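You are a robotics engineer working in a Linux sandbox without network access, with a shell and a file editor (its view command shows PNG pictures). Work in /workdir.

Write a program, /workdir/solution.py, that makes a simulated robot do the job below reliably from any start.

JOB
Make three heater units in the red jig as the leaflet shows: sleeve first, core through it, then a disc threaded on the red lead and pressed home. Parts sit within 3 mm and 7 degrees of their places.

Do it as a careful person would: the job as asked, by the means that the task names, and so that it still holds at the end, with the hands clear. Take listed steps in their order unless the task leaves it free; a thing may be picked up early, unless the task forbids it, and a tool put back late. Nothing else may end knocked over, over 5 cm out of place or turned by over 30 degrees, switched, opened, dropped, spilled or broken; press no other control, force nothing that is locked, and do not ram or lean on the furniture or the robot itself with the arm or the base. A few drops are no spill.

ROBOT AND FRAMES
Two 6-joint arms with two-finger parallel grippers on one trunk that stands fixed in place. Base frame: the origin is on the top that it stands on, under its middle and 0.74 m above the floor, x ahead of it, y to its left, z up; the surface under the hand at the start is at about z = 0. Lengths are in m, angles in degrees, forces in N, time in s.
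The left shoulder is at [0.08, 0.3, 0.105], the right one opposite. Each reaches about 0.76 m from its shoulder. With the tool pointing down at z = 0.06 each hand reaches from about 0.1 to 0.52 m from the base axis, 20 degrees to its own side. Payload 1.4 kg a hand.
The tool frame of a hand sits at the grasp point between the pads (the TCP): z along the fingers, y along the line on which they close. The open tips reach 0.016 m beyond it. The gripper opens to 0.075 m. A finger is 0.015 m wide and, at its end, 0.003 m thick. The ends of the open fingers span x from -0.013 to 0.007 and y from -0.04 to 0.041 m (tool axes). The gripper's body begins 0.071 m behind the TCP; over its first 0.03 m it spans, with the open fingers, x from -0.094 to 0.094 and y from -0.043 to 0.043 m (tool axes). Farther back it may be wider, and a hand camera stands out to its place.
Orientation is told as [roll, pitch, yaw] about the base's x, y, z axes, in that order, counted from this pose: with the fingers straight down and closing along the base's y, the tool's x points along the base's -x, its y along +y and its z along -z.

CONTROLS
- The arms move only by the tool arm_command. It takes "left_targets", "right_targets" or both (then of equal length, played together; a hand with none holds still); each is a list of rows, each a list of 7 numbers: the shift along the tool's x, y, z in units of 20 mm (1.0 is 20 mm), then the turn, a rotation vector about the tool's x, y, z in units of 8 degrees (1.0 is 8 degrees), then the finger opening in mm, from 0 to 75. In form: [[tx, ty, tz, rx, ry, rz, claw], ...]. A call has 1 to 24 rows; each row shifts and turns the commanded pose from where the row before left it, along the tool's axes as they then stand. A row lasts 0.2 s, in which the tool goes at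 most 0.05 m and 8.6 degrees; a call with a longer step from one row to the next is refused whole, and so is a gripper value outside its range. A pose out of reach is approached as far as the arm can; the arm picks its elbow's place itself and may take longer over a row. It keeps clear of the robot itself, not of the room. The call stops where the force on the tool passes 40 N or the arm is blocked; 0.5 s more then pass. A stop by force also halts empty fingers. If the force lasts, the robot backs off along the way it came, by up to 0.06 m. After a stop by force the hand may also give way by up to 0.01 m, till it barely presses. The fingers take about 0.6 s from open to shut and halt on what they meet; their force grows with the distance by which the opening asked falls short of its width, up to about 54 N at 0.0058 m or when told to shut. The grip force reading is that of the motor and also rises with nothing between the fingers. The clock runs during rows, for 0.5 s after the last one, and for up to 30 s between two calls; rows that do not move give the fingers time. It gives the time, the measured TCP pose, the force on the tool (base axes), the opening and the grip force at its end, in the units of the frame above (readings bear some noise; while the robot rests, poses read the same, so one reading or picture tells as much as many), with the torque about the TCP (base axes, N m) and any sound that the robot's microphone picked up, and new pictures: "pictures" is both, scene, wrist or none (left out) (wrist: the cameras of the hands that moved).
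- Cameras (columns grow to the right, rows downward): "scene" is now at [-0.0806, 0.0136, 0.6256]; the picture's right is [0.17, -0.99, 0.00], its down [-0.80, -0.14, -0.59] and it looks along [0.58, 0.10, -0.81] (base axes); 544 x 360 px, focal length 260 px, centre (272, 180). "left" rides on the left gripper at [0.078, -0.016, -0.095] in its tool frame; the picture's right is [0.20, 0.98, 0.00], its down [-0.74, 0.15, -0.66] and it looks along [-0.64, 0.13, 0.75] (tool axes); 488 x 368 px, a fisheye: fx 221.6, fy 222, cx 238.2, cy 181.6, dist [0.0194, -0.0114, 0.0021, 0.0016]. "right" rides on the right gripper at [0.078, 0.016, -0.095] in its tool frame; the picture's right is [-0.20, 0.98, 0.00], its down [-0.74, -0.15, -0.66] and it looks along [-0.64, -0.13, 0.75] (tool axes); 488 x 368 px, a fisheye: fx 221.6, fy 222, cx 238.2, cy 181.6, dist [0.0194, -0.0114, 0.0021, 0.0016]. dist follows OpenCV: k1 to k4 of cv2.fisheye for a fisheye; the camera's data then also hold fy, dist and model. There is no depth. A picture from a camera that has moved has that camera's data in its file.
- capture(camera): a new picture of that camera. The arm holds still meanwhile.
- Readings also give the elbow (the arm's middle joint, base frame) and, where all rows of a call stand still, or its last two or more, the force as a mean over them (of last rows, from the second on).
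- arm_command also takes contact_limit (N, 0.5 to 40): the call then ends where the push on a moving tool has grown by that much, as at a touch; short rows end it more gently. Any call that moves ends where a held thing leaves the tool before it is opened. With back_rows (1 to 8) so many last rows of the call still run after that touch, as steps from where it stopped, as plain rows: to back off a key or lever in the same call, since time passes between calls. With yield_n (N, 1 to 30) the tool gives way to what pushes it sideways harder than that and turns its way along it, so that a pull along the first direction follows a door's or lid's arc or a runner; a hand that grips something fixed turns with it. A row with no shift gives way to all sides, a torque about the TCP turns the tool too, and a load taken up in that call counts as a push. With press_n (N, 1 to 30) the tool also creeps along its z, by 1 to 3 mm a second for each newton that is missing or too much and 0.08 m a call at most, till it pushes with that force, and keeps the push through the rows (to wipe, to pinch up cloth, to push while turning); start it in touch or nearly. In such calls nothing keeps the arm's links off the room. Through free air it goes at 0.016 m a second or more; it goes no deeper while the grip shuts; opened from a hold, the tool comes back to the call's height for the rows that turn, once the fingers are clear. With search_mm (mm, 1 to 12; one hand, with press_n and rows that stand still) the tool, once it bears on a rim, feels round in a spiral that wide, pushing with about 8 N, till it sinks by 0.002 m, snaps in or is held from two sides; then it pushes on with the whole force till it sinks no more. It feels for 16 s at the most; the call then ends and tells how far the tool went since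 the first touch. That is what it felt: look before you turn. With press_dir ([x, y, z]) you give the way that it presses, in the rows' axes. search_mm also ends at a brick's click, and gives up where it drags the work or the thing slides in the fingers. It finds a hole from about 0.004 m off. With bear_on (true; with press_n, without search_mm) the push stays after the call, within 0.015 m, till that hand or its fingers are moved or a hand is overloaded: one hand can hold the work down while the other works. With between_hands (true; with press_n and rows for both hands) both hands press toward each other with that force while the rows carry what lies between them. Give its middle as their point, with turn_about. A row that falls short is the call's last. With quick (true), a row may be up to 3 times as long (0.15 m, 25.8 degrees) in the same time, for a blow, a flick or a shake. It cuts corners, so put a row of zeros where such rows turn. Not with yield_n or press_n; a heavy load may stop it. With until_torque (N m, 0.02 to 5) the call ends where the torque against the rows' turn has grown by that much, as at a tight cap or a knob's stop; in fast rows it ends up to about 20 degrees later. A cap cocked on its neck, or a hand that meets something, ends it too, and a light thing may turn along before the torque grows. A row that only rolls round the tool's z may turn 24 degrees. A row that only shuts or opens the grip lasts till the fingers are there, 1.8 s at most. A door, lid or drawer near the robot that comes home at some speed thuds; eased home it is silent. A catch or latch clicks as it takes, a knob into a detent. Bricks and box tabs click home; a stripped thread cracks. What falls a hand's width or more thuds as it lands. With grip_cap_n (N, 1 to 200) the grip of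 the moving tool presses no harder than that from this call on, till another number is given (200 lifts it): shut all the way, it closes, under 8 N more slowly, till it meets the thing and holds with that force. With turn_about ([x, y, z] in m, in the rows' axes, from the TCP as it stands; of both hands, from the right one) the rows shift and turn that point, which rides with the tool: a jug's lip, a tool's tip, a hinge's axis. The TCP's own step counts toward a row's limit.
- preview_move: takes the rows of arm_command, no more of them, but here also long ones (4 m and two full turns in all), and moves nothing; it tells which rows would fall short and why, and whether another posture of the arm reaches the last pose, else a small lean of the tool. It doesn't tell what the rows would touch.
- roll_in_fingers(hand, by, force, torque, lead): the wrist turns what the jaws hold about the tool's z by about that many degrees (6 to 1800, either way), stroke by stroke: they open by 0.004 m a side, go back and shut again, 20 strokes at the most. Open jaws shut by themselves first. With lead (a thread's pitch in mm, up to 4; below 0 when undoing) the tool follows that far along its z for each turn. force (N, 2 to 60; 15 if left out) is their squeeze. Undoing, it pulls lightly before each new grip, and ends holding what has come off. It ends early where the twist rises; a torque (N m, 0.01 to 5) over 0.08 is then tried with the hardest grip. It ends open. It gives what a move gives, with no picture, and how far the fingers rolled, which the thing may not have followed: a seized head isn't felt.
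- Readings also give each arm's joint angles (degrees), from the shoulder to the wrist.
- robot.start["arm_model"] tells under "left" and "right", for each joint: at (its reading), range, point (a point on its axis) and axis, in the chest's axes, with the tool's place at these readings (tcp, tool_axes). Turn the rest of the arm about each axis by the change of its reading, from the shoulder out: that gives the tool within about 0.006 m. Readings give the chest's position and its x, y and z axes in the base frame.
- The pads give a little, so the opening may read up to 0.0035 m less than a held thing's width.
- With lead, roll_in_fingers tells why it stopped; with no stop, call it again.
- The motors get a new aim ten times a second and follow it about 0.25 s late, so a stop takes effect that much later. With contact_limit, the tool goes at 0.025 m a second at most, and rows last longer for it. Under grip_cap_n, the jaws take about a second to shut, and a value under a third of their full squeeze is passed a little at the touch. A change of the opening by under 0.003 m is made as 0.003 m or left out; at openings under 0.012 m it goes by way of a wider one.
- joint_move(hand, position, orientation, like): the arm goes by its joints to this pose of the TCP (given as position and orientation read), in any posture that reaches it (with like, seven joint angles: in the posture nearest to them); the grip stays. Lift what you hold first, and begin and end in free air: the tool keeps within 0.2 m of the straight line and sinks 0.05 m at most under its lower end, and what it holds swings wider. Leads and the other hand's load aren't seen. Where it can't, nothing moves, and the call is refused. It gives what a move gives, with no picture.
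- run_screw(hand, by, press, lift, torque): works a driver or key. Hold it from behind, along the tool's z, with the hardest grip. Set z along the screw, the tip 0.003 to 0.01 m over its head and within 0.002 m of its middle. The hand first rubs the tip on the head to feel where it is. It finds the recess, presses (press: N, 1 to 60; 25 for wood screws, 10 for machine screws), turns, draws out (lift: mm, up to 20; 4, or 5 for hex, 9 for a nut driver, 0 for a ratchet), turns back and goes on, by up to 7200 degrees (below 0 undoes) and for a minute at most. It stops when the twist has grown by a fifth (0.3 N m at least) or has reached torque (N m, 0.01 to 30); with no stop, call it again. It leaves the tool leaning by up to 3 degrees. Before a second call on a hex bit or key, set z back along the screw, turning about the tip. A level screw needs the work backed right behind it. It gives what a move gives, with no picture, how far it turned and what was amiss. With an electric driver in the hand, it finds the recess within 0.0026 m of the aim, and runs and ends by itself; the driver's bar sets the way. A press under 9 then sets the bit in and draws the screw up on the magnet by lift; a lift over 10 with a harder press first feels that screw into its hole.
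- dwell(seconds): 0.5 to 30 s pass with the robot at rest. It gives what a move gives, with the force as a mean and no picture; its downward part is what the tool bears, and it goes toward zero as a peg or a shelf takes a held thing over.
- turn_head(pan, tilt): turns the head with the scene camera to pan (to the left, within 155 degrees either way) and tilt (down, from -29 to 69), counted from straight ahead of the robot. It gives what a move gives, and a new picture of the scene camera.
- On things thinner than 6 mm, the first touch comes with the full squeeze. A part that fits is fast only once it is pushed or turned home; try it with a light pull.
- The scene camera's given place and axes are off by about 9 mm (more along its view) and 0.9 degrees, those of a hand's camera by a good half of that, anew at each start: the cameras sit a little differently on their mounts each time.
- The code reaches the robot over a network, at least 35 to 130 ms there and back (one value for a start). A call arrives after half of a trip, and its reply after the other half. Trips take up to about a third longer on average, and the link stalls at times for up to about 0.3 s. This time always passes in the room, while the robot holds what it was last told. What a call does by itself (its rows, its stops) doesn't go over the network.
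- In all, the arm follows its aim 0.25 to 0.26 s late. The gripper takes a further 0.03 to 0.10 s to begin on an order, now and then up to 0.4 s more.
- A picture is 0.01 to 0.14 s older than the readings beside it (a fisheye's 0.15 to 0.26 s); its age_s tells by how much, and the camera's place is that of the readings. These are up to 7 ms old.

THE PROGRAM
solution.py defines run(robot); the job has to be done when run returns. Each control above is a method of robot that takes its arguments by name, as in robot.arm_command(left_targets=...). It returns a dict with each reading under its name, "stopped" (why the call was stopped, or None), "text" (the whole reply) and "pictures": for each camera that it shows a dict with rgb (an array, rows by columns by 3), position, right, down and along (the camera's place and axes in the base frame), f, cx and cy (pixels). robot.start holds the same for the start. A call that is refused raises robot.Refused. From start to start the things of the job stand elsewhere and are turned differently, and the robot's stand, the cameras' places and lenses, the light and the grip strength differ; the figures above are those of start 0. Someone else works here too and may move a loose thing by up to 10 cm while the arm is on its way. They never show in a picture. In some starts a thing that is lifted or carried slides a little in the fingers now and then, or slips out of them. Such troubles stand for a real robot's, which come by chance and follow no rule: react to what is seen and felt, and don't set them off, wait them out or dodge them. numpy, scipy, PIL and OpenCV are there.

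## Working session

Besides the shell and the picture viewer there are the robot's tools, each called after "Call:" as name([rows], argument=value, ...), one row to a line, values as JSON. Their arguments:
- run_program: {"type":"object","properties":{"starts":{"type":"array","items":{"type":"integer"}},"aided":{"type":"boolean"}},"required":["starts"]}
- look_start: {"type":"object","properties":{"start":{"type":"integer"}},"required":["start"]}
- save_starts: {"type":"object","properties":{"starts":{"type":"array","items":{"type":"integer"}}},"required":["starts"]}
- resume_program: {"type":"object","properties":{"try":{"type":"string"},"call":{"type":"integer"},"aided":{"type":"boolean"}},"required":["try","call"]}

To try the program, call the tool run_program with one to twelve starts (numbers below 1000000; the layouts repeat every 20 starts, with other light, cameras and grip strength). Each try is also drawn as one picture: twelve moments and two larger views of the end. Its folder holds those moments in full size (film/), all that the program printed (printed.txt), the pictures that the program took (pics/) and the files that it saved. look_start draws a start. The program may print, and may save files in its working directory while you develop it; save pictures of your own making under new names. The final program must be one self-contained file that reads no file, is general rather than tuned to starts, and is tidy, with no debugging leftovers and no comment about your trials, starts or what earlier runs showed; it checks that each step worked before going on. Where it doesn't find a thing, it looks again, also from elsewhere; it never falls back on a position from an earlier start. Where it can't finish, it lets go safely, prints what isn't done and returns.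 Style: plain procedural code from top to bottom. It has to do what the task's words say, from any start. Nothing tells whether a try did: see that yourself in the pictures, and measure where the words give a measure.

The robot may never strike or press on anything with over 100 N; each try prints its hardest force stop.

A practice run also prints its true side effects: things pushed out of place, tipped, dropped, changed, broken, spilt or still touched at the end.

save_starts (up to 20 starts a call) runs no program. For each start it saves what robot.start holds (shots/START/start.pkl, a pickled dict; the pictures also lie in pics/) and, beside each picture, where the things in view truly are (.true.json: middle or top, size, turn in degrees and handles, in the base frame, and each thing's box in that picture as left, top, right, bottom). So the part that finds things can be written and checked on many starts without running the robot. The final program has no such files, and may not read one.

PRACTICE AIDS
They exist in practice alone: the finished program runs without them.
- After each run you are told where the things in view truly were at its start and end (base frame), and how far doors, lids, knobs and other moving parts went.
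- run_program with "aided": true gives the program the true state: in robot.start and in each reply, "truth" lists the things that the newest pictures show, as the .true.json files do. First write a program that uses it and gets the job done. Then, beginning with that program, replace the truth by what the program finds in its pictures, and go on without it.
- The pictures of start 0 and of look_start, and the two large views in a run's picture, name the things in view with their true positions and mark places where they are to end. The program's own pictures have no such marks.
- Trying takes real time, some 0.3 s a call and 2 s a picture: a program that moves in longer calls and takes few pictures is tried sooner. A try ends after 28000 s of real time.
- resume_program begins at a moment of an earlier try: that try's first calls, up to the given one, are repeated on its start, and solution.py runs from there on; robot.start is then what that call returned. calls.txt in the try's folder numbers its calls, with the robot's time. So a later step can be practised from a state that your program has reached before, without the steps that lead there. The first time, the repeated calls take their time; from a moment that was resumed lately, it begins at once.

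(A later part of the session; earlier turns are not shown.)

```bash
cd /workdir/dev; cat src/h_pick.py src/i_set.py src/k_run.py
```

```text
# ---------------------------------------------------------------- taking a part

def at_source(kind, grip, part, height=0.0):
    return grip_pose(kind, part[:3, 3] + height * UP, grip["pick"], grip["lean"])


def at_seat(kind, grip):
    return grip_pose(kind, socket("jig", grip["hole"], KINDS[kind]["seat"])[:3, 3], grip["set"], grip["lean"])


def can_reach(hand, pose):
    use(hand)
    aim, goal = HANDS[hand]["aim"], as_command(hand, pose)
    rows = rows_between(aim, route(hand, aim, goal)[:-1] + [goal], HANDS[hand]["opening"], 10.0)
    return "every row is in reach" in LINK["robot"].preview_move(**{hand + "_targets": rows})["text"]


def choose_grip(kind, holes):
    """The best way of bringing a part in stock to one of these holes that the arm can really do."""
    for _ in range(8):
        grip = plan_grip(kind, holes)
        if grip is None:
            return None
        stands = at_source(kind, grip, grip["source"]), at_seat(kind, grip)
        refused = [(grip["hand"], pose) for pose in stands if not can_reach(grip["hand"], pose)]
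        if not refused:
            return grip
        TROUBLES.extend(refused)
    return None


def reach_into_holder(kind, grip):
    """Brings the open fingers round a part in its holder. Returns the part's pose, or None if it is gone."""
    hand, name = grip["hand"], kind + " holder"
    index = min(range(3), key=lambda k: apart(socket(name, k), grip["source"]))
    view = look(hand)
    part = in_holder(view, kind, index) if sight_block(hand, view, name) else None
    if part is None or apart(part, grip["source"]) > 0.035:
        return None
    inside = inverse(PLACES[name]) @ part
    move(hand, within_reach(hand, at_source(kind, grip, part, KINDS[kind]["hover"])))
    for height in (0.012, 0.0, 0.0, 0.0):
        if not settle(hand, at_source(kind, grip, part, height), within=0.8 * MM):
            return None
        if not sight_block(hand, look(hand), name, close=True):
            return None
        part = PLACES[name] @ inside
        miss = np.linalg.norm((at_source(kind, grip, part) - tool_pose(hand))[:3, 3])
        if miss < 1.3 * MM:
            break
    return part if miss < 3 * MM else None


def reach_round_disc(kind, grip):
    """Brings the open fingers round a disc. A light touch on what it lies on tells its height."""
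    hand, source = grip["hand"], grip["source"]
    discs = [disc for disc in spot_discs(look(hand), source[:3, 3], 0.06, source[2, 3]) if apart(disc, source) < 0.03]
    if not discs:
        return None
    part = min(discs, key=lambda disc: apart(disc, source))
    settle(hand, at_source(kind, grip, part, 0.018), within=MM)
    part, report = see_part(look(hand), kind, part, spread((2, 2, 1), 0.7))
    if report["share"] < 0.5:
        return None
    settle(hand, at_source(kind, grip, part, 0.012), within=MM)
    if not lower(hand, 0.03, 2 * MM):
        return None
    view = look(hand)
    part = along_ray(view, part, apply(view["tool"], FINGER[0] * [1, 0, 1])[2])
    for doubt in (spread((3, 3, 0.05), 0.5), spread((1.5, 1.5, 0.05), 0.5)):
        part, report = see_part(view, kind, frame(None, part[:3, 3]), doubt)
        if report["share"] < 0.5:
            return None
        settle(hand, at_source(kind, grip, part), within=0.6 * MM)
        view = look(hand)
    return part


def along_ray(view, pose, height):
    """The pose, slid along the camera's line of sight to this height."""
    ray = pose[:3, 3] - view["eye"][:3, 3]
    return shifted(pose, ray * (height - pose[2, 3]) / ray[2])


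def holding(hand, kind):
    width = KINDS[kind]["width"]
    return max(width - 4.5 * MM, 2.5 * MM) < LINK["reply"][hand + "_opening"] < width + 2 * MM


def pinch_height(kind):
    return KINDS[kind]["grip"] + 4 * MM


def between_pads(kind, pose):
    """A part's pose in the tool frame once the pads have centred and straightened it."""
    pinch = pinch_height(kind)
    axis = unit(pose[:3, 2] * [1, 0, 1])
    turn = np.c_[np.cross([0, 1, 0], axis), [0, 1, 0], axis]
    return frame(turn, apply(pose, pinch * UP) * [1, 0, 1] - pinch * axis)


def pick(kind, grip):
    """Takes the part and lifts it. Returns its pose in the tool frame, or None."""
    hand, facts = grip["hand"], KINDS[kind]
    if not travel(hand, at_source(kind, grip, grip["source"], facts["hover"]), opening=facts["opening"]):
        return None
    part = (reach_round_disc if kind == "disc" else reach_into_holder)(kind, grip)
    if part is None:
        return None
    held = between_pads(kind, inverse(tool_pose(hand)) @ part)
    set_fingers(hand, 0.0)
    if holding(hand, kind):
        rise(hand, facts["lift"])
    if not holding(hand, kind):
        set_fingers(hand, facts["opening"])
        return None
    STOCK[kind] = [pose for pose in STOCK[kind] if pose is not grip["source"]]
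    grip["source"] = part
    return held
# ---------------------------------------------------------------- fitting a part

# Where each try aims, ahead of and beside the place that the camera gives, in units of the part's play.
TRIES = np.array([[0, 0, 0], [0, 0, 0], [1, 0, 0], [-1, 0, 0], [0, 1, 0], [0, -1, 0], [2, 0, 0], [-2, 0, 0]])


def see_seated(view, kind, hole, slack=0.2):
    """Fits a part at its seat in the jig, with this much doubt in mm about its height."""
    seat = KINDS[kind]["seat"]
    sunk = {"sleeve": MM - seat, "core": PIN_LENGTH, "disc": 0.0}[kind]
    lean = 2.5 if kind == "disc" else 1.2
    doubt = spread((0.5, 0.5, slack), (lean, lean, 20 if kind == "core" else 1))
    return see_part(view, kind, socket("jig", hole, seat), doubt, sunk, pivot=-seat)


def find_mouth(view, kind, hole):
    """Where the part's lower end has to go in, in the jig's frame."""
    mouth = socket("jig", hole, KINDS[kind]["seat"] + KINDS[kind]["depth"])[:3, 3]
    if kind != "sleeve":
        below, length = ("sleeve", SLEEVE_LENGTH) if kind == "core" else ("core", CORE_LENGTH)
        pose, report = see_seated(view, below, hole)
        if report["share"] > 0.5:
            mouth = apply(pose, length * UP)
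    return apply(inverse(PLACES["jig"]), mouth)


def over(grip, held, place, by=0.0):
    """The tool's pose that holds the part upright with its lower end at this place of the jig, plus by."""
    axes = hand_axes(grip["set"], grip["lean"])
    turn = turn_onto(axes @ held[:3, 2], UP) @ axes
    return frame(turn, apply(PLACES["jig"], place) + by - turn @ held[:3, 3])


def look_at_jig(hand):
    view = look(hand)
    sight_block(hand, view, "jig", close=True)
    return view


def see_held_disc(view, held):
    """The disc's pose in the tool frame as this picture shows it."""
    pose, report = see_part(view, "disc", view["tool"] @ held, spread((0.4, 0.6, 2), (1.5, 6, 1)), pivot=5 * MM)
    return inverse(view["tool"]) @ pose if report["share"] > 0.5 else held


def feel_held(kind, grip, held, mouth):
    """Touches a sleeve or core down beside its hole. There one picture tells just where its end is."""
    hand, aside = grip["hand"], PLACES["jig"][:3, :3].T @ about_z(grip["set"])[:, 1]
    spot = (mouth + 0.013 * aside * (-1 if aside @ mouth > 0 else 1)) * [1, 1, 0]
    above = over(grip, held, spot, (mouth[2] + 0.010) * UP)
    move(hand, above, stride=0.012)
    move(hand, over(grip, held, spot, 0.007 * UP), stride=0.008)
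    if lower(hand, 0.018):
        view = look_at_jig(hand)
        part = view["tool"] @ held
        seen, report = fit([view], end_shape(kind), part, spread((0.01, 1.2, 4), (1, 0.01, 0.01)), blurs=(3, 2, 1.5, 1))
        if report["share"] > 0.45:
            end = apply(inverse(view["tool"]), along_ray(view, seen, PLACES["jig"][2, 3] - 0.3 * MM)[:3, 3])
            axis = unit((apply(held, pinch_height(kind) * UP) - end) * [1, 0, 1])
            slid = abs(seen - part)[2, 3] > 2.5 * MM
            held = frame(turn_onto(held[:3, 2], axis if slid else held[:3, 2]) @ held[:3, :3], end)
    rise(hand, mouth[2] + 0.010)
    return held


def insert(kind, grip, held, mouth, offset):
    """One try at the mouth. Returns the height over the jig's top that the part's lower end gets down to."""
    hand = grip["hand"]
    move(hand, over(grip, held, mouth, offset + 0.010 * UP), stride=0.012)
    for gap in (0.005, 0.003, 0.003, 0.003):
        settle(hand, over(grip, held, mouth, offset + gap * UP))
        look_at_jig(hand)
        if gap < 0.004 and apart(tool_pose(hand), over(grip, held, mouth, offset)) < 0.6 * MM:
            break
    if not lower(hand, 0.009, limit=5.0):
        lower(hand, KINDS[kind]["depth"], 2.5 * MM, 8.0)
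    return apply(inverse(PLACES["jig"]) @ look_at_jig(hand)["tool"], held[:3, 3])[2]


def set_in(kind, grip, held):
    """Puts the held part into its place. Returns True once it has gone all the way down."""
    hand, hole, facts = grip["hand"], grip["hole"], KINDS[kind]
    mouth = apply(inverse(PLACES["jig"]), socket("jig", hole, facts["seat"] + facts["depth"])[:3, 3])
    travel(hand, over(grip, held, mouth, 0.028 * UP))
    for offset in facts["play"] * TRIES:
        view = look(hand)
        if not holding(hand, kind) or not sight_block(hand, view, "jig"):
            return False
        mouth = find_mouth(view, kind, hole)
        held = see_held_disc(view, held) if kind == "disc" else feel_held(kind, grip, held, mouth)
        height = insert(kind, grip, held, mouth, about_z(grip["set"]) @ offset)
        if height < facts["seat"] + 0.006:
            return holding(hand, kind)
        rise(hand, mouth[2] - height + 0.028)
    return False


def press_home(hand):
    """Pushes the held disc down its lead until it snaps home."""
    for _ in range(12):
        if "snap" in LINK["heard"] or not command(hand, [shifted(HANDS[hand]["aim"], -2 * MM * UP)]):
            break
    return "snap" in LINK["heard"]


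def let_go(hand, kind):
    move(hand, tool_pose(hand))
    set_fingers(hand, KINDS[kind]["opening"])
    rise(hand, 0.06)


def put_back(kind, grip):
    """Sets a part that won't go in down where it came from."""
    hand = grip["hand"]
    travel(hand, at_source(kind, grip, grip["source"], KINDS[kind]["hover"]))
    settle(hand, at_source(kind, grip, grip["source"], KINDS[kind]["lift"]))
    lower(hand, KINDS[kind]["lift"] + 0.01)


def is_seated(hand, kind, hole):
    """Looks whether the part sits at its place, from where the hand is and then from two other sides."""
    for turn in (None, 30, -30):
        view = look(hand) if turn is None else look_down_on(hand, socket("jig", hole)[:3, 3], turn)
        if sight_block(hand, view, "jig"):
            pose, report = see_seated(view, kind, hole, 0.2 if kind == "disc" else 1.5)
            seat = socket("jig", hole, KINDS[kind]["seat"])
            if report["share"] > 0.65 and abs(pose - seat)[2, 3] < 2 * MM and apart(pose, seat) < 5 * MM:
                return True
    return False
# ---------------------------------------------------------------- the job

def add_part(kind, holes):
    """Fetches one part and fits it at one of these holes. Returns False if there is none to be had."""
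    if not STOCK[kind]:
        take_stock(kind)
    grip = choose_grip(kind, holes)
    if grip is None:
        return False
    hand = grip["hand"]
    held = pick(kind, grip)
    if held is None:
        TROUBLES.append((hand, at_source(kind, grip, grip["source"])))
        STOCK[kind] = []
        return True
    LINK["heard"] = ""
    if set_in(kind, grip, held):
        if kind == "disc":
            press_home(hand)
    elif holding(hand, kind):
        TROUBLES.append((hand, at_seat(kind, grip)))
        put_back(kind, grip)
    let_go(hand, kind)
    if is_seated(hand, kind, grip["hole"]):
        UNITS[grip["hole"]] += 1
    else:
        STOCK[kind] = []
    return True


def run(robot):
    LINK.update(robot=robot, reply=robot.start, heard="")
    UNITS[:], TROUBLES[:] = [0, 0, 0], []
    STOCK.update(sleeve=[], core=[], disc=[])
    for hand, side in (("left", 1), ("right", -1)):
        HANDS[hand] = {"base": np.array([0.06, 0.3 * side, 0.0]), "aim": reading(hand), "busy": True,
                       "opening": 0.075, "tilt": np.eye(3), "lag": np.zeros(3),
                       "mount": inverse(reading(hand)) @ take_picture(hand)["eye"]}
    for hand in HANDS:
        find_mount(hand)
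    find_things()
    for count, kind in enumerate(KINDS):
        for _ in range(8):
            holes = [hole for hole in range(3) if UNITS[hole] == count]
            if not holes or not add_part(kind, holes):
                break
    use(None)
    print("units", UNITS)
```

```bash
cd /workdir/dev; cat sm.sh; cat debug.py
```

```text
#!/bin/bash
# sm.sh RUN... : short summary
for r in "$@"; do echo == $r; grep -E "HOLD|INSERT|!!|PREVIEW|> (put_back|find_stray)|Error|< (pick|set_in|is_seated|press_home|choose_grip|survey) (False|None)" /workdir/runs/$r/log.txt | grep -v "None *stops so far" | grep -v "None *heard: snap" | sed 's/source:.*//; s/  */ /g; s/offset \[0. 0. 0.\] //; s/\(\.[0-9]\)[0-9]/\1/g' | cut -c1-${W:-135} | head -${N:-40}; done


# ================================================================ DEBUG
import os, pickle, time, traceback, sys
np.set_printoptions(precision=2, suppress=True, linewidth=250)
_D = dict(depth=0, calls=0, fits=[], pics={}, out=None, t=0.0, pic=None)
def _f(x):
    if isinstance(x, np.ndarray) and x.shape == (4, 4):
        z = x[:3, 2]
        return '<%.1f %.1f %.1f|y%.1f z%.1f,%.1f>' % (*x[:3, 3] * 1e3, bearing(x[:3, 0]), *np.degrees(np.arcsin(np.clip(z[:2], -1, 1))))
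    if isinstance(x, dict):
        if 'rgb' in x: return 'pic%s' % x.get('n')
        return '{' + ' '.join('%s:%s' % (k, _f(v)) for k, v in x.items() if k != 'doubt') + '}'
    if isinstance(x, (list, tuple)): return '[' + ' '.join(map(_f, x[:8])) + ']'
    if isinstance(x, (float, np.floating)): return '%.4g' % x
    if callable(x): return x.__qualname__.split('.')[0]
    return str(x)
def say(*a):
    _D['out'].write('%3d %5.1f %s%s\n' % (_D['calls'], _D['t'], '  ' * _D['depth'], ' '.join(map(_f, a)))); _D['out'].flush()
class _Robot:
    def __init__(s, r): s.r = r; s.start = r.start; s.Refused = r.Refused
    def __getattr__(s, n):
        def call(**k):
            r = getattr(s.r, n)(**k)
            if n != 'preview_move': _D['calls'] += 1; _D['t'] = r.get('time', _D['t'])
            elif 'every row' not in r['text']: say('PREVIEW', r['text'][:140])
            if n == 'capture': r['pictures'][k['camera']]['n'] = _D['calls']; c = _D.setdefault('caps', {}); c[_D['calls']] = len(c)
            if n not in ('capture', 'preview_move'):
                extra = [l for l in r['text'].split('\n') if not l.startswith(('left_', 'right_', 'left joints allow', 'right joints allow', 'time', 'chest', 'head', 'truth'))]
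                extra = ' '.join(extra).strip()
                if extra or r.get('stopped'): say('!!', n, r.get('stopped'), extra[:400])
                if VERBOSE:
                    h = 'left' if 'left_targets' in k else 'right'
                    say('.', h, len(k.get(h + '_targets', [])), 'lag', (np.array(r[h + '_position']) - HANDS[h]['aim'][:3, 3]) * 1e3, r[h + '_force'], r[h + '_opening'], r[h + '_grip_force'])
            if 'truth' in r: _D.setdefault('truth', {})[_D['calls']] = r['truth']
            return r
        return call
def _trace(name):
    f = globals()[name]
    def g(*a, **k):
        say('>', name, *a); _D['depth'] += 1
        try: r = f(*a, **k)
        finally: _D['depth'] -= 1
        if r is not None: say('<', name, r)
        return r
    globals()[name] = g
_fit = fit
def fit(views, shape, guess, doubt, *a, **k):
    pose, rep = _fit(views, shape, guess, doubt, *a, **k)
    v = views[0]
    o = shape(v, apply(inverse(pose), v['eye'][:3, 3])); px, n, seen = outline_pixels(v, pose, o)
    _D.setdefault('poses', []).append((v.get('n'), _D.get('kind'), guess, pose, rep['share']))
    _D['fits'].append((v.get('n'), _f(shape), px.astype(np.float32), seen, rep['share']))
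    st = step_of(inverse(guess) @ pose)
    say('fit', v, _D.pop('kind', None) or shape, 'step', st[:3] * 1e3, np.degrees(st[3:]), 'sh %.2f seen %.2f sw %.2f sc %.0f' % (rep['share'], rep['seen'], rep['swell'], rep['score']))
    return pose, rep
_see = see_part
def see_part(view, kind, *a, **k):
    _D['kind'] = kind
    return _see(view, kind, *a, **k)
_sight = sight_block
def sight_block(hand, view, name, *a, **k):
    r = _sight(hand, view, name, *a, **k)
    _D['pics'][view['n']].update(eye=view['eye'], tool=view['tool'], places=dict(PLACES), over=view.get('over'))
    return r
_look = look
def look(hand):
    v = _look(hand)
    _D['pics'][v['n']] = dict({k: x for k, x in v.items() if k not in ('image', 'slopes', 'rgb', 'clear')}, hand=hand, opening=LINK['reply'][hand + '_opening'], places=dict(PLACES))
    return v
VERBOSE = True
_held = see_held_disc
def see_held_disc(view, held):
    r = _held(view, held); d = inverse(held) @ r
    say('HOLD disc', 'd', d[:3, 3] * 1e3, np.degrees(step_of(d)[3:]), TRUE('disc', view))
    return r
def TRUE(kind, view=None):
    n = max(_D['pics']); tool = _D['pics'][n]['tool']; ts = [t for t in _D.get('truth', {}).get(n, []) if t['name'].endswith(kind)]
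    if not ts: return ''
    t = min(ts, key=lambda t: np.linalg.norm(np.array(t['centre']) - tool[:3, 3]))
    return 'true %s z%d tilt %d' % (np.round(np.array(t['centre'][:2]) * 1e3), round(t['foot_top_z'][0] * 1e3), t['tilt'])
_chk = feel_held
def feel_held(kind, grip, held, mouth):
    r = _chk(kind, grip, held, mouth); d = inverse(held) @ r
    say('HOLD', kind, 'd', d[:3, 3] * 1e3, np.degrees(step_of(d)[3:]), 'mouth', mouth * 1e3, TRUE(kind))
    return r
_ins = insert
def insert(kind, grip, held, mouth, offset):
    r = _ins(kind, grip, held, mouth, offset)
    say('INSERT', kind, 'offset', offset * 1e3, 'above seat %.1f' % ((r - KINDS[kind]['seat']) * 1e3), 'lean', grip['lean'], 'miss', (apply(tool_pose(grip['hand']), held[:3, 3]) - apply(PLACES['jig'], mouth))[:2] * 1e3, 'F', force_on(grip['hand']), TRUE(kind))
    return r
_spot = spot_block
def spot_block(view, name, *a, **k):
    r = _spot(view, name, *a, **k)
    if 'dist' not in view or a[1] > 0.1: say('spot', name, r)
    return r
for _n in 'find_mount survey take_stock choose_grip pick set_in press_home is_seated recover inspect find_stray put_back'.split():
    if _n in globals(): _trace(_n)
_run = run
def run(robot):
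    _D['out'] = open('log.txt', 'w'); t = time.process_time()
    try: _run(_Robot(robot))
    except Exception:
        say(traceback.format_exc()); print(traceback.format_exc()[-1200:])
    finally:
        say('END', PLACES, [np.degrees(Rotation.from_matrix(h['tilt']).as_rotvec()) for h in HANDS.values()])
        print('calls', _D['calls'], 'time', _D['t'], 'cpu %.0f' % (time.process_time() - t))
        pickle.dump({k: _D.get(k) for k in ('fits', 'pics', 'truth', 'caps', 'poses')}, open('dbg.pkl', 'wb'))
```

```bash
cd /workdir/dev; ./sm.sh 016_start5 | head -120
```

```text
== 016_start5
 57 111.6 HOLD sleeve d [-4.5 0.1 2.5 ] [0. 0. 0.] mouth [0. 0. 0.] true [164. 230.] z32 tilt 0
 80 128.9 INSERT sleeve above seat -1.1 lean 35 miss [0.3 0.2] F [-0.1 -1.6 7.8] true [177. 230.] z16 tilt 0
118 174.2 HOLD sleeve d [-3.0 0.0 1.4] [0. 0. 0.] mouth [-55. -0. -0.] true [166. 280.] z31 tilt 1
142 192.5 INSERT sleeve above seat -1.8 lean 45 miss [0.0 0.4] F [ 0. -0.9 7.4] true [177. 285.] z16 tilt 0
178 253.2 HOLD sleeve d [-2.2 -0.0 3.7] [0. 0. 0.] mouth [55. 0. 0.] true [180. 191.] z32 tilt 0
204 272.7 INSERT sleeve above seat -0.8 lean 20 miss [ 0.3 -0.2 ] F [-0.4 -0.2 8.4] true [177. 175.] z16 tilt 1
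233 312.3 HOLD core d [-1.8 -0. 0.9] [0. 0. 0.] mouth [-55.6 0.5 14.0] true [184. 270.] z31 tilt 2
267 338.8 INSERT core above seat -0.5 lean 10 miss [-2.9 -2.9] F [ 0.1 0.2 16.7] true [177. 286.] z4 tilt 2
296 378.0 HOLD core d [-1.3 -0.1 0.6] [0. 0. 0.] mouth [-0.2 0.4 14.0] true [176. 217.] z31 tilt 0
343 414.3 INSERT core above seat -0.9 lean 15 miss [-1.1 -0.7] F [-1. 0.5 15.9] true [178. 231.] z4 tilt 1
372 453.2 HOLD core d [-5.0 -0.1 3.0] [0. 0. 0.] mouth [54.8 0.1 14.0] true [175. 190.] z31 tilt 1
402 476.7 INSERT core above seat -1.6 lean 25 miss [ 0.5 -0.1] F [-1.4 0.7 13.4] true [178. 176.] z4 tilt 1
445 539.7 HOLD disc d [ 0.5 0.0 -0.1] [-0.1 -1.0 -0. ] true [191. 305.] z114 tilt 1
473 562.6 INSERT disc above seat 22.9 lean 10 miss [ 4.7 -0.5] F [0.7 1.1 9.2] true [180. 284.] z75 tilt 19
475 565.3 HOLD disc d [-1.2 0.0 1.3] [ 0.8 18.8 -0. ] true [181. 285.] z110 tilt 20
493 580.1 INSERT disc above seat 33.4 lean 10 miss [ 3.0 -1.1] F [-1. -0.6 5.6] true [180. 286.] z88 tilt 2
495 582.0 HOLD disc d [ 0.2 0.0 -0.0] [ 0.1 0.6 -0. ] true [178. 288.] z114 tilt 2
523 603.7 INSERT disc offset [1.5 1.2 0. ] above seat 34.9 lean 10 miss [3.3 1.3] F [-0.2 0.5 8. ] true [185. 286.] z88 tilt 3
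525 605.7 HOLD disc d [ 0.2 0.0 -0.1] [ 0.0 0.1 -0. ] true [183. 285.] z110 tilt 2
550 626.0 INSERT disc offset [-1.5 -1.2 0. ] above seat 2.8 lean 10 miss [-4.3 1.7] F [-4. 0.3 13.7] true [179. 285.] z56 tilt 2
588 670.0 HOLD disc d [ 0.4 -0.0 0.2] [ 0.2 0.7 -0. ] true [175. 239.] z110 tilt 2
624 698.3 INSERT disc above seat 0.5 lean 10 miss [0.6 0.2] F [-0.3 0.7 10. ] true [178. 230.] z56 tilt 1
653 734.8 HOLD disc d [ 0.4 -0.0 -0.1] [-0.5 0.0 -0. ] true [165. 174.] z116 tilt 1
678 754.9 INSERT disc above seat -0.3 lean 20 miss [ 1.4 -0.3 ] F [-1.6 0.6 14. ] true [178. 174.] z57 tilt 0
```

```bash
cd /workdir/dev; for r in 016_start15 016_start3 016_start4 016_start6 016_start7; do ./sm.sh $r | grep -v "HOLD" ; done
```

```text
== 016_start15
 89 137.8 INSERT sleeve above seat -1.4 lean 40 miss [0.2 0.3] F [ 0. -0.3 6.9] true [177. 285.] z16 tilt 0
146 199.5 INSERT sleeve above seat -1.3 lean 30 miss [ 0.1 -0.0] F [-0.5 -0.5 6.5] true [177. 230.] z16 tilt 1
209 272.7 INSERT sleeve above seat -0.8 lean 15 miss [ 0.4 -0.4] F [-0.2 -0.3 10. ] true [177. 175.] z16 tilt 1
243 325.0 !! arm_command None right hand out of reach, approached as far as the arm can: row 2 (row 2: the arm can't take that pose fro
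292 362.9 INSERT core above seat -0.5 lean 40 miss [ 0.2 -0.7] F [-0.3 -4.4 4.5] true [177. 285.] z4 tilt 0
359 433.8 INSERT core above seat 25.0 lean 35 miss [0.7 3.2 ] F [-0.6 -3.6 10.2] true [178. 232.] z31 tilt 2
416 482.4 INSERT core above seat -1.2 lean 35 miss [-0.0 -0.9] F [ 0.3 -0.9 6.1] true [177. 230.] z4 tilt 1
472 550.0 INSERT core above seat 41.6 lean 25 miss [ 1.4 -0.3] F [-0.6 0.3 7.1] true [180. 175.] z46 tilt 1
498 573.8 INSERT core above seat 41.9 lean 25 miss [ 1.8 -0.7] F [-1. -0.2 6.2] true [180. 175.] z46 tilt 1
531 602.7 INSERT core offset [1.3 0.0 0. ] above seat 26.0 lean 25 miss [ 3.0 -0.5] F [-2. 0.4 10.8] true [181. 175.] z31 tilt 1
577 642.7 INSERT core offset [-1.3 -0.0 0. ] above seat -1.6 lean 25 miss [-0.0 0.0] F [-3.6 0.1 13.3] true [177. 176.] z4 tilt 1
635 710.0 INSERT disc above seat 1.7 lean 0 miss [-1.8 -0.7] F [ 2. 1.5 19.2] true [177. 285.] z56 tilt 1
698 775.6 INSERT disc above seat -2.3 lean 20 miss [3.8 0.8] F [-0.1 0.2 11.4] true [177. 174.] z56 tilt 1
763 849.5 INSERT disc above seat -0.1 lean 15 miss [-0.3 0.4] F [-0.6 0. 10.1] true [178. 230.] z57 tilt 0
== 016_start3
 78 121.2 INSERT sleeve above seat -1.1 lean 25 miss [ 0.1 -0.3 ] F [-2.4 1.9 17.2] true [177. 125.] z16 tilt 0
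134 181.7 INSERT sleeve above seat -0.3 lean 10 miss [-0.4 -0.3] F [ 0.6 -0.3 10. ] true [177. 235.] z16 tilt 1
194 247.0 INSERT sleeve above seat -1.3 lean 20 miss [ 0.1 -0.1] F [-1.6 0.5 13.6] true [177. 180.] z16 tilt 1
258 309.2 INSERT core above seat -1.1 lean 30 miss [ 0.8 -0.2] F [-2.5 0.2 15.5] true [178. 125.] z4 tilt 1
323 374.4 INSERT core above seat -1.4 lean 15 miss [-0.7 -0.1] F [-2.7 -1.3 15.5] true [176. 236.] z4 tilt 2
391 439.9 INSERT core above seat -0.5 lean 25 miss [-1.0 -0.0] F [-1.7 -0.3 12.2] true [177. 181.] z4 tilt 0
451 500.2 INSERT disc above seat 0.8 lean 15 miss [-0.7 -0.6] F [-0.3 -0.2 10.9] true [178. 234.] z57 tilt 0
519 564.5 INSERT disc above seat -0.0 lean 20 miss [ 1.3 -0.3] F [0. 0. 9.9] true [178. 124.] z57 tilt 0
584 626.7 INSERT disc above seat -1.1 lean 20 miss [ 0.3 -0.7] F [-1.2 0. 14. ] true [178. 180.] z57 tilt 1
== 016_start4
 87 117.0 INSERT sleeve above seat -1.1 lean 20 miss [ 0.1 -0.0] F [-0.2 0. 7.2] true [327. 135.] z16 tilt 0
149 176.4 INSERT sleeve above seat -1.6 lean 20 miss [ 0.6 -0.5] F [0.4 0.3 7. ] true [327. 80.] z16 tilt 1
203 231.1 INSERT sleeve above seat -1.6 lean 20 miss [ 1.2 -0.4] F [-0.1 -0.5 7.8] true [327. 25.] z15 tilt 1
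276 303.8 INSERT core above seat -0.9 lean 30 miss [-0.9 0.7] F [-0.5 -0.9 8. ] true [326. 135.] z4 tilt 1
340 368.8 INSERT core above seat -1.6 lean 20 miss [-0.0 -0.1] F [-0.9 -1.8 9.4] true [327. 25.] z4 tilt 1
401 432.1 INSERT core above seat 41.1 lean 25 miss [ 0.3 -1.2] F [-0.2 0.9 6. ] true [328. 78.] z46 tilt 1
451 473.6 INSERT core above seat -1.0 lean 25 miss [-0.3 -0.1 ] F [-1.8 1. 8.6] true [327. 79.] z4 tilt 1
519 548.6 INSERT disc above seat 1.1 lean 20 miss [ 2.9 -2.3] F [-0.2 0.1 9.5] true [329. 81.] z57 tilt 1
589 616.4 INSERT disc above seat -1.2 lean 20 miss [ 2.6 -1.7] F [-0.3 -0.2 10.5] true [328. 24.] z56 tilt 1
657 681.0 INSERT disc above seat -0.0 lean 20 miss [ 1.3 -0.3] F [0.3 0.5 8.8] true [329. 134.] z56 tilt 2
== 016_start6
 71 101.8 INSERT sleeve above seat -1.4 lean 20 miss [0.9 0.1] F [ 0. -0.5 7.8] true [327. 35.] z16 tilt 1
123 157.4 INSERT sleeve above seat -1.3 lean 15 miss [-0.0 0.0] F [-0.3 -0.4 12.4] true [327. -20.] z16 tilt 0
182 216.1 INSERT sleeve above seat -1.3 lean 20 miss [ 1.1 -0.3] F [-1.7 -1.8 11.4] true [327. -75.] z16 tilt 1
240 275.2 INSERT core above seat -0.4 lean 30 miss [ 0.6 -0.5] F [-1.1 -0.3 8.3] true [328. -75.] z4 tilt 1
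306 341.1 INSERT core above seat -0.6 lean 25 miss [0.1 0.1] F [-1.8 -0.5 8.8] true [327. -19.] z4 tilt 1
371 408.2 INSERT core above seat -1.4 lean 25 miss [0.2 0.8] F [-2.5 -0.4 11.7] true [327. 36.] z4 tilt 0
439 480.4 INSERT disc above seat -1.0 lean 20 miss [2.7 1.1 ] F [ 0.6 -0.5 9.1] true [328. -20.] z56 tilt 1
501 538.4 INSERT disc above seat 0.2 lean 20 miss [0.4 2.2] F [-1.3 2.1 9. ] true [328. 33.] z56 tilt 1
567 604.2 INSERT disc above seat -0.9 lean 20 miss [ 2.6 -0.0] F [ 0.9 -0.2 7.8] true [327. -76.] z57 tilt 0
== 016_start7
 72 107.8 INSERT sleeve above seat -1.2 lean 20 miss [0.7 0.6] F [-1.2 0. 12.6] true [327. 135.] z16 tilt 1
125 166.0 INSERT sleeve above seat -1.7 lean 20 miss [ 1.1 -0.0] F [-3. -1.6 9.6] true [327. 25.] z16 tilt 0
183 221.2 INSERT sleeve above seat -1.4 lean 20 miss [-0. -0.7] F [0.9 0.5 7.7] true [327. 80.] z16 tilt 0
247 285.7 INSERT core above seat -1.0 lean 30 miss [0. 0.0] F [ 0.5 -0.2 6.3] true [327. 135.] z4 tilt 1
321 355.2 INSERT core above seat -1.3 lean 25 miss [ 0.0 -0.6 ] F [-0.8 -0.2 7.2] true [326. 80.] z4 tilt 2
381 412.5 INSERT core above seat 40.8 lean 20 miss [1.8 0.5] F [0.5 0.3 5.7] true [329. 26.] z45 tilt 1
430 449.6 INSERT core above seat -1.2 lean 20 miss [ 0.2 -0.2] F [-1.9 -0.4 10.8] true [327. 26.] z4 tilt 1
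490 513.5 INSERT disc above seat -0.6 lean 20 miss [-0.0 -0.1] F [-0.5 -0.4 8.5] true [328. 25.] z57 tilt 0
545 565.8 INSERT disc above seat 0.6 lean 20 miss [-0.5 0.1] F [-1. 0.2 10.3] true [329. 80.] z56 tilt 1
601 618.4 INSERT disc above seat -0.5 lean 20 miss [1. 0.3] F [-0.7 0.6 10.2] true [328. 134.] z56 tilt 1
```

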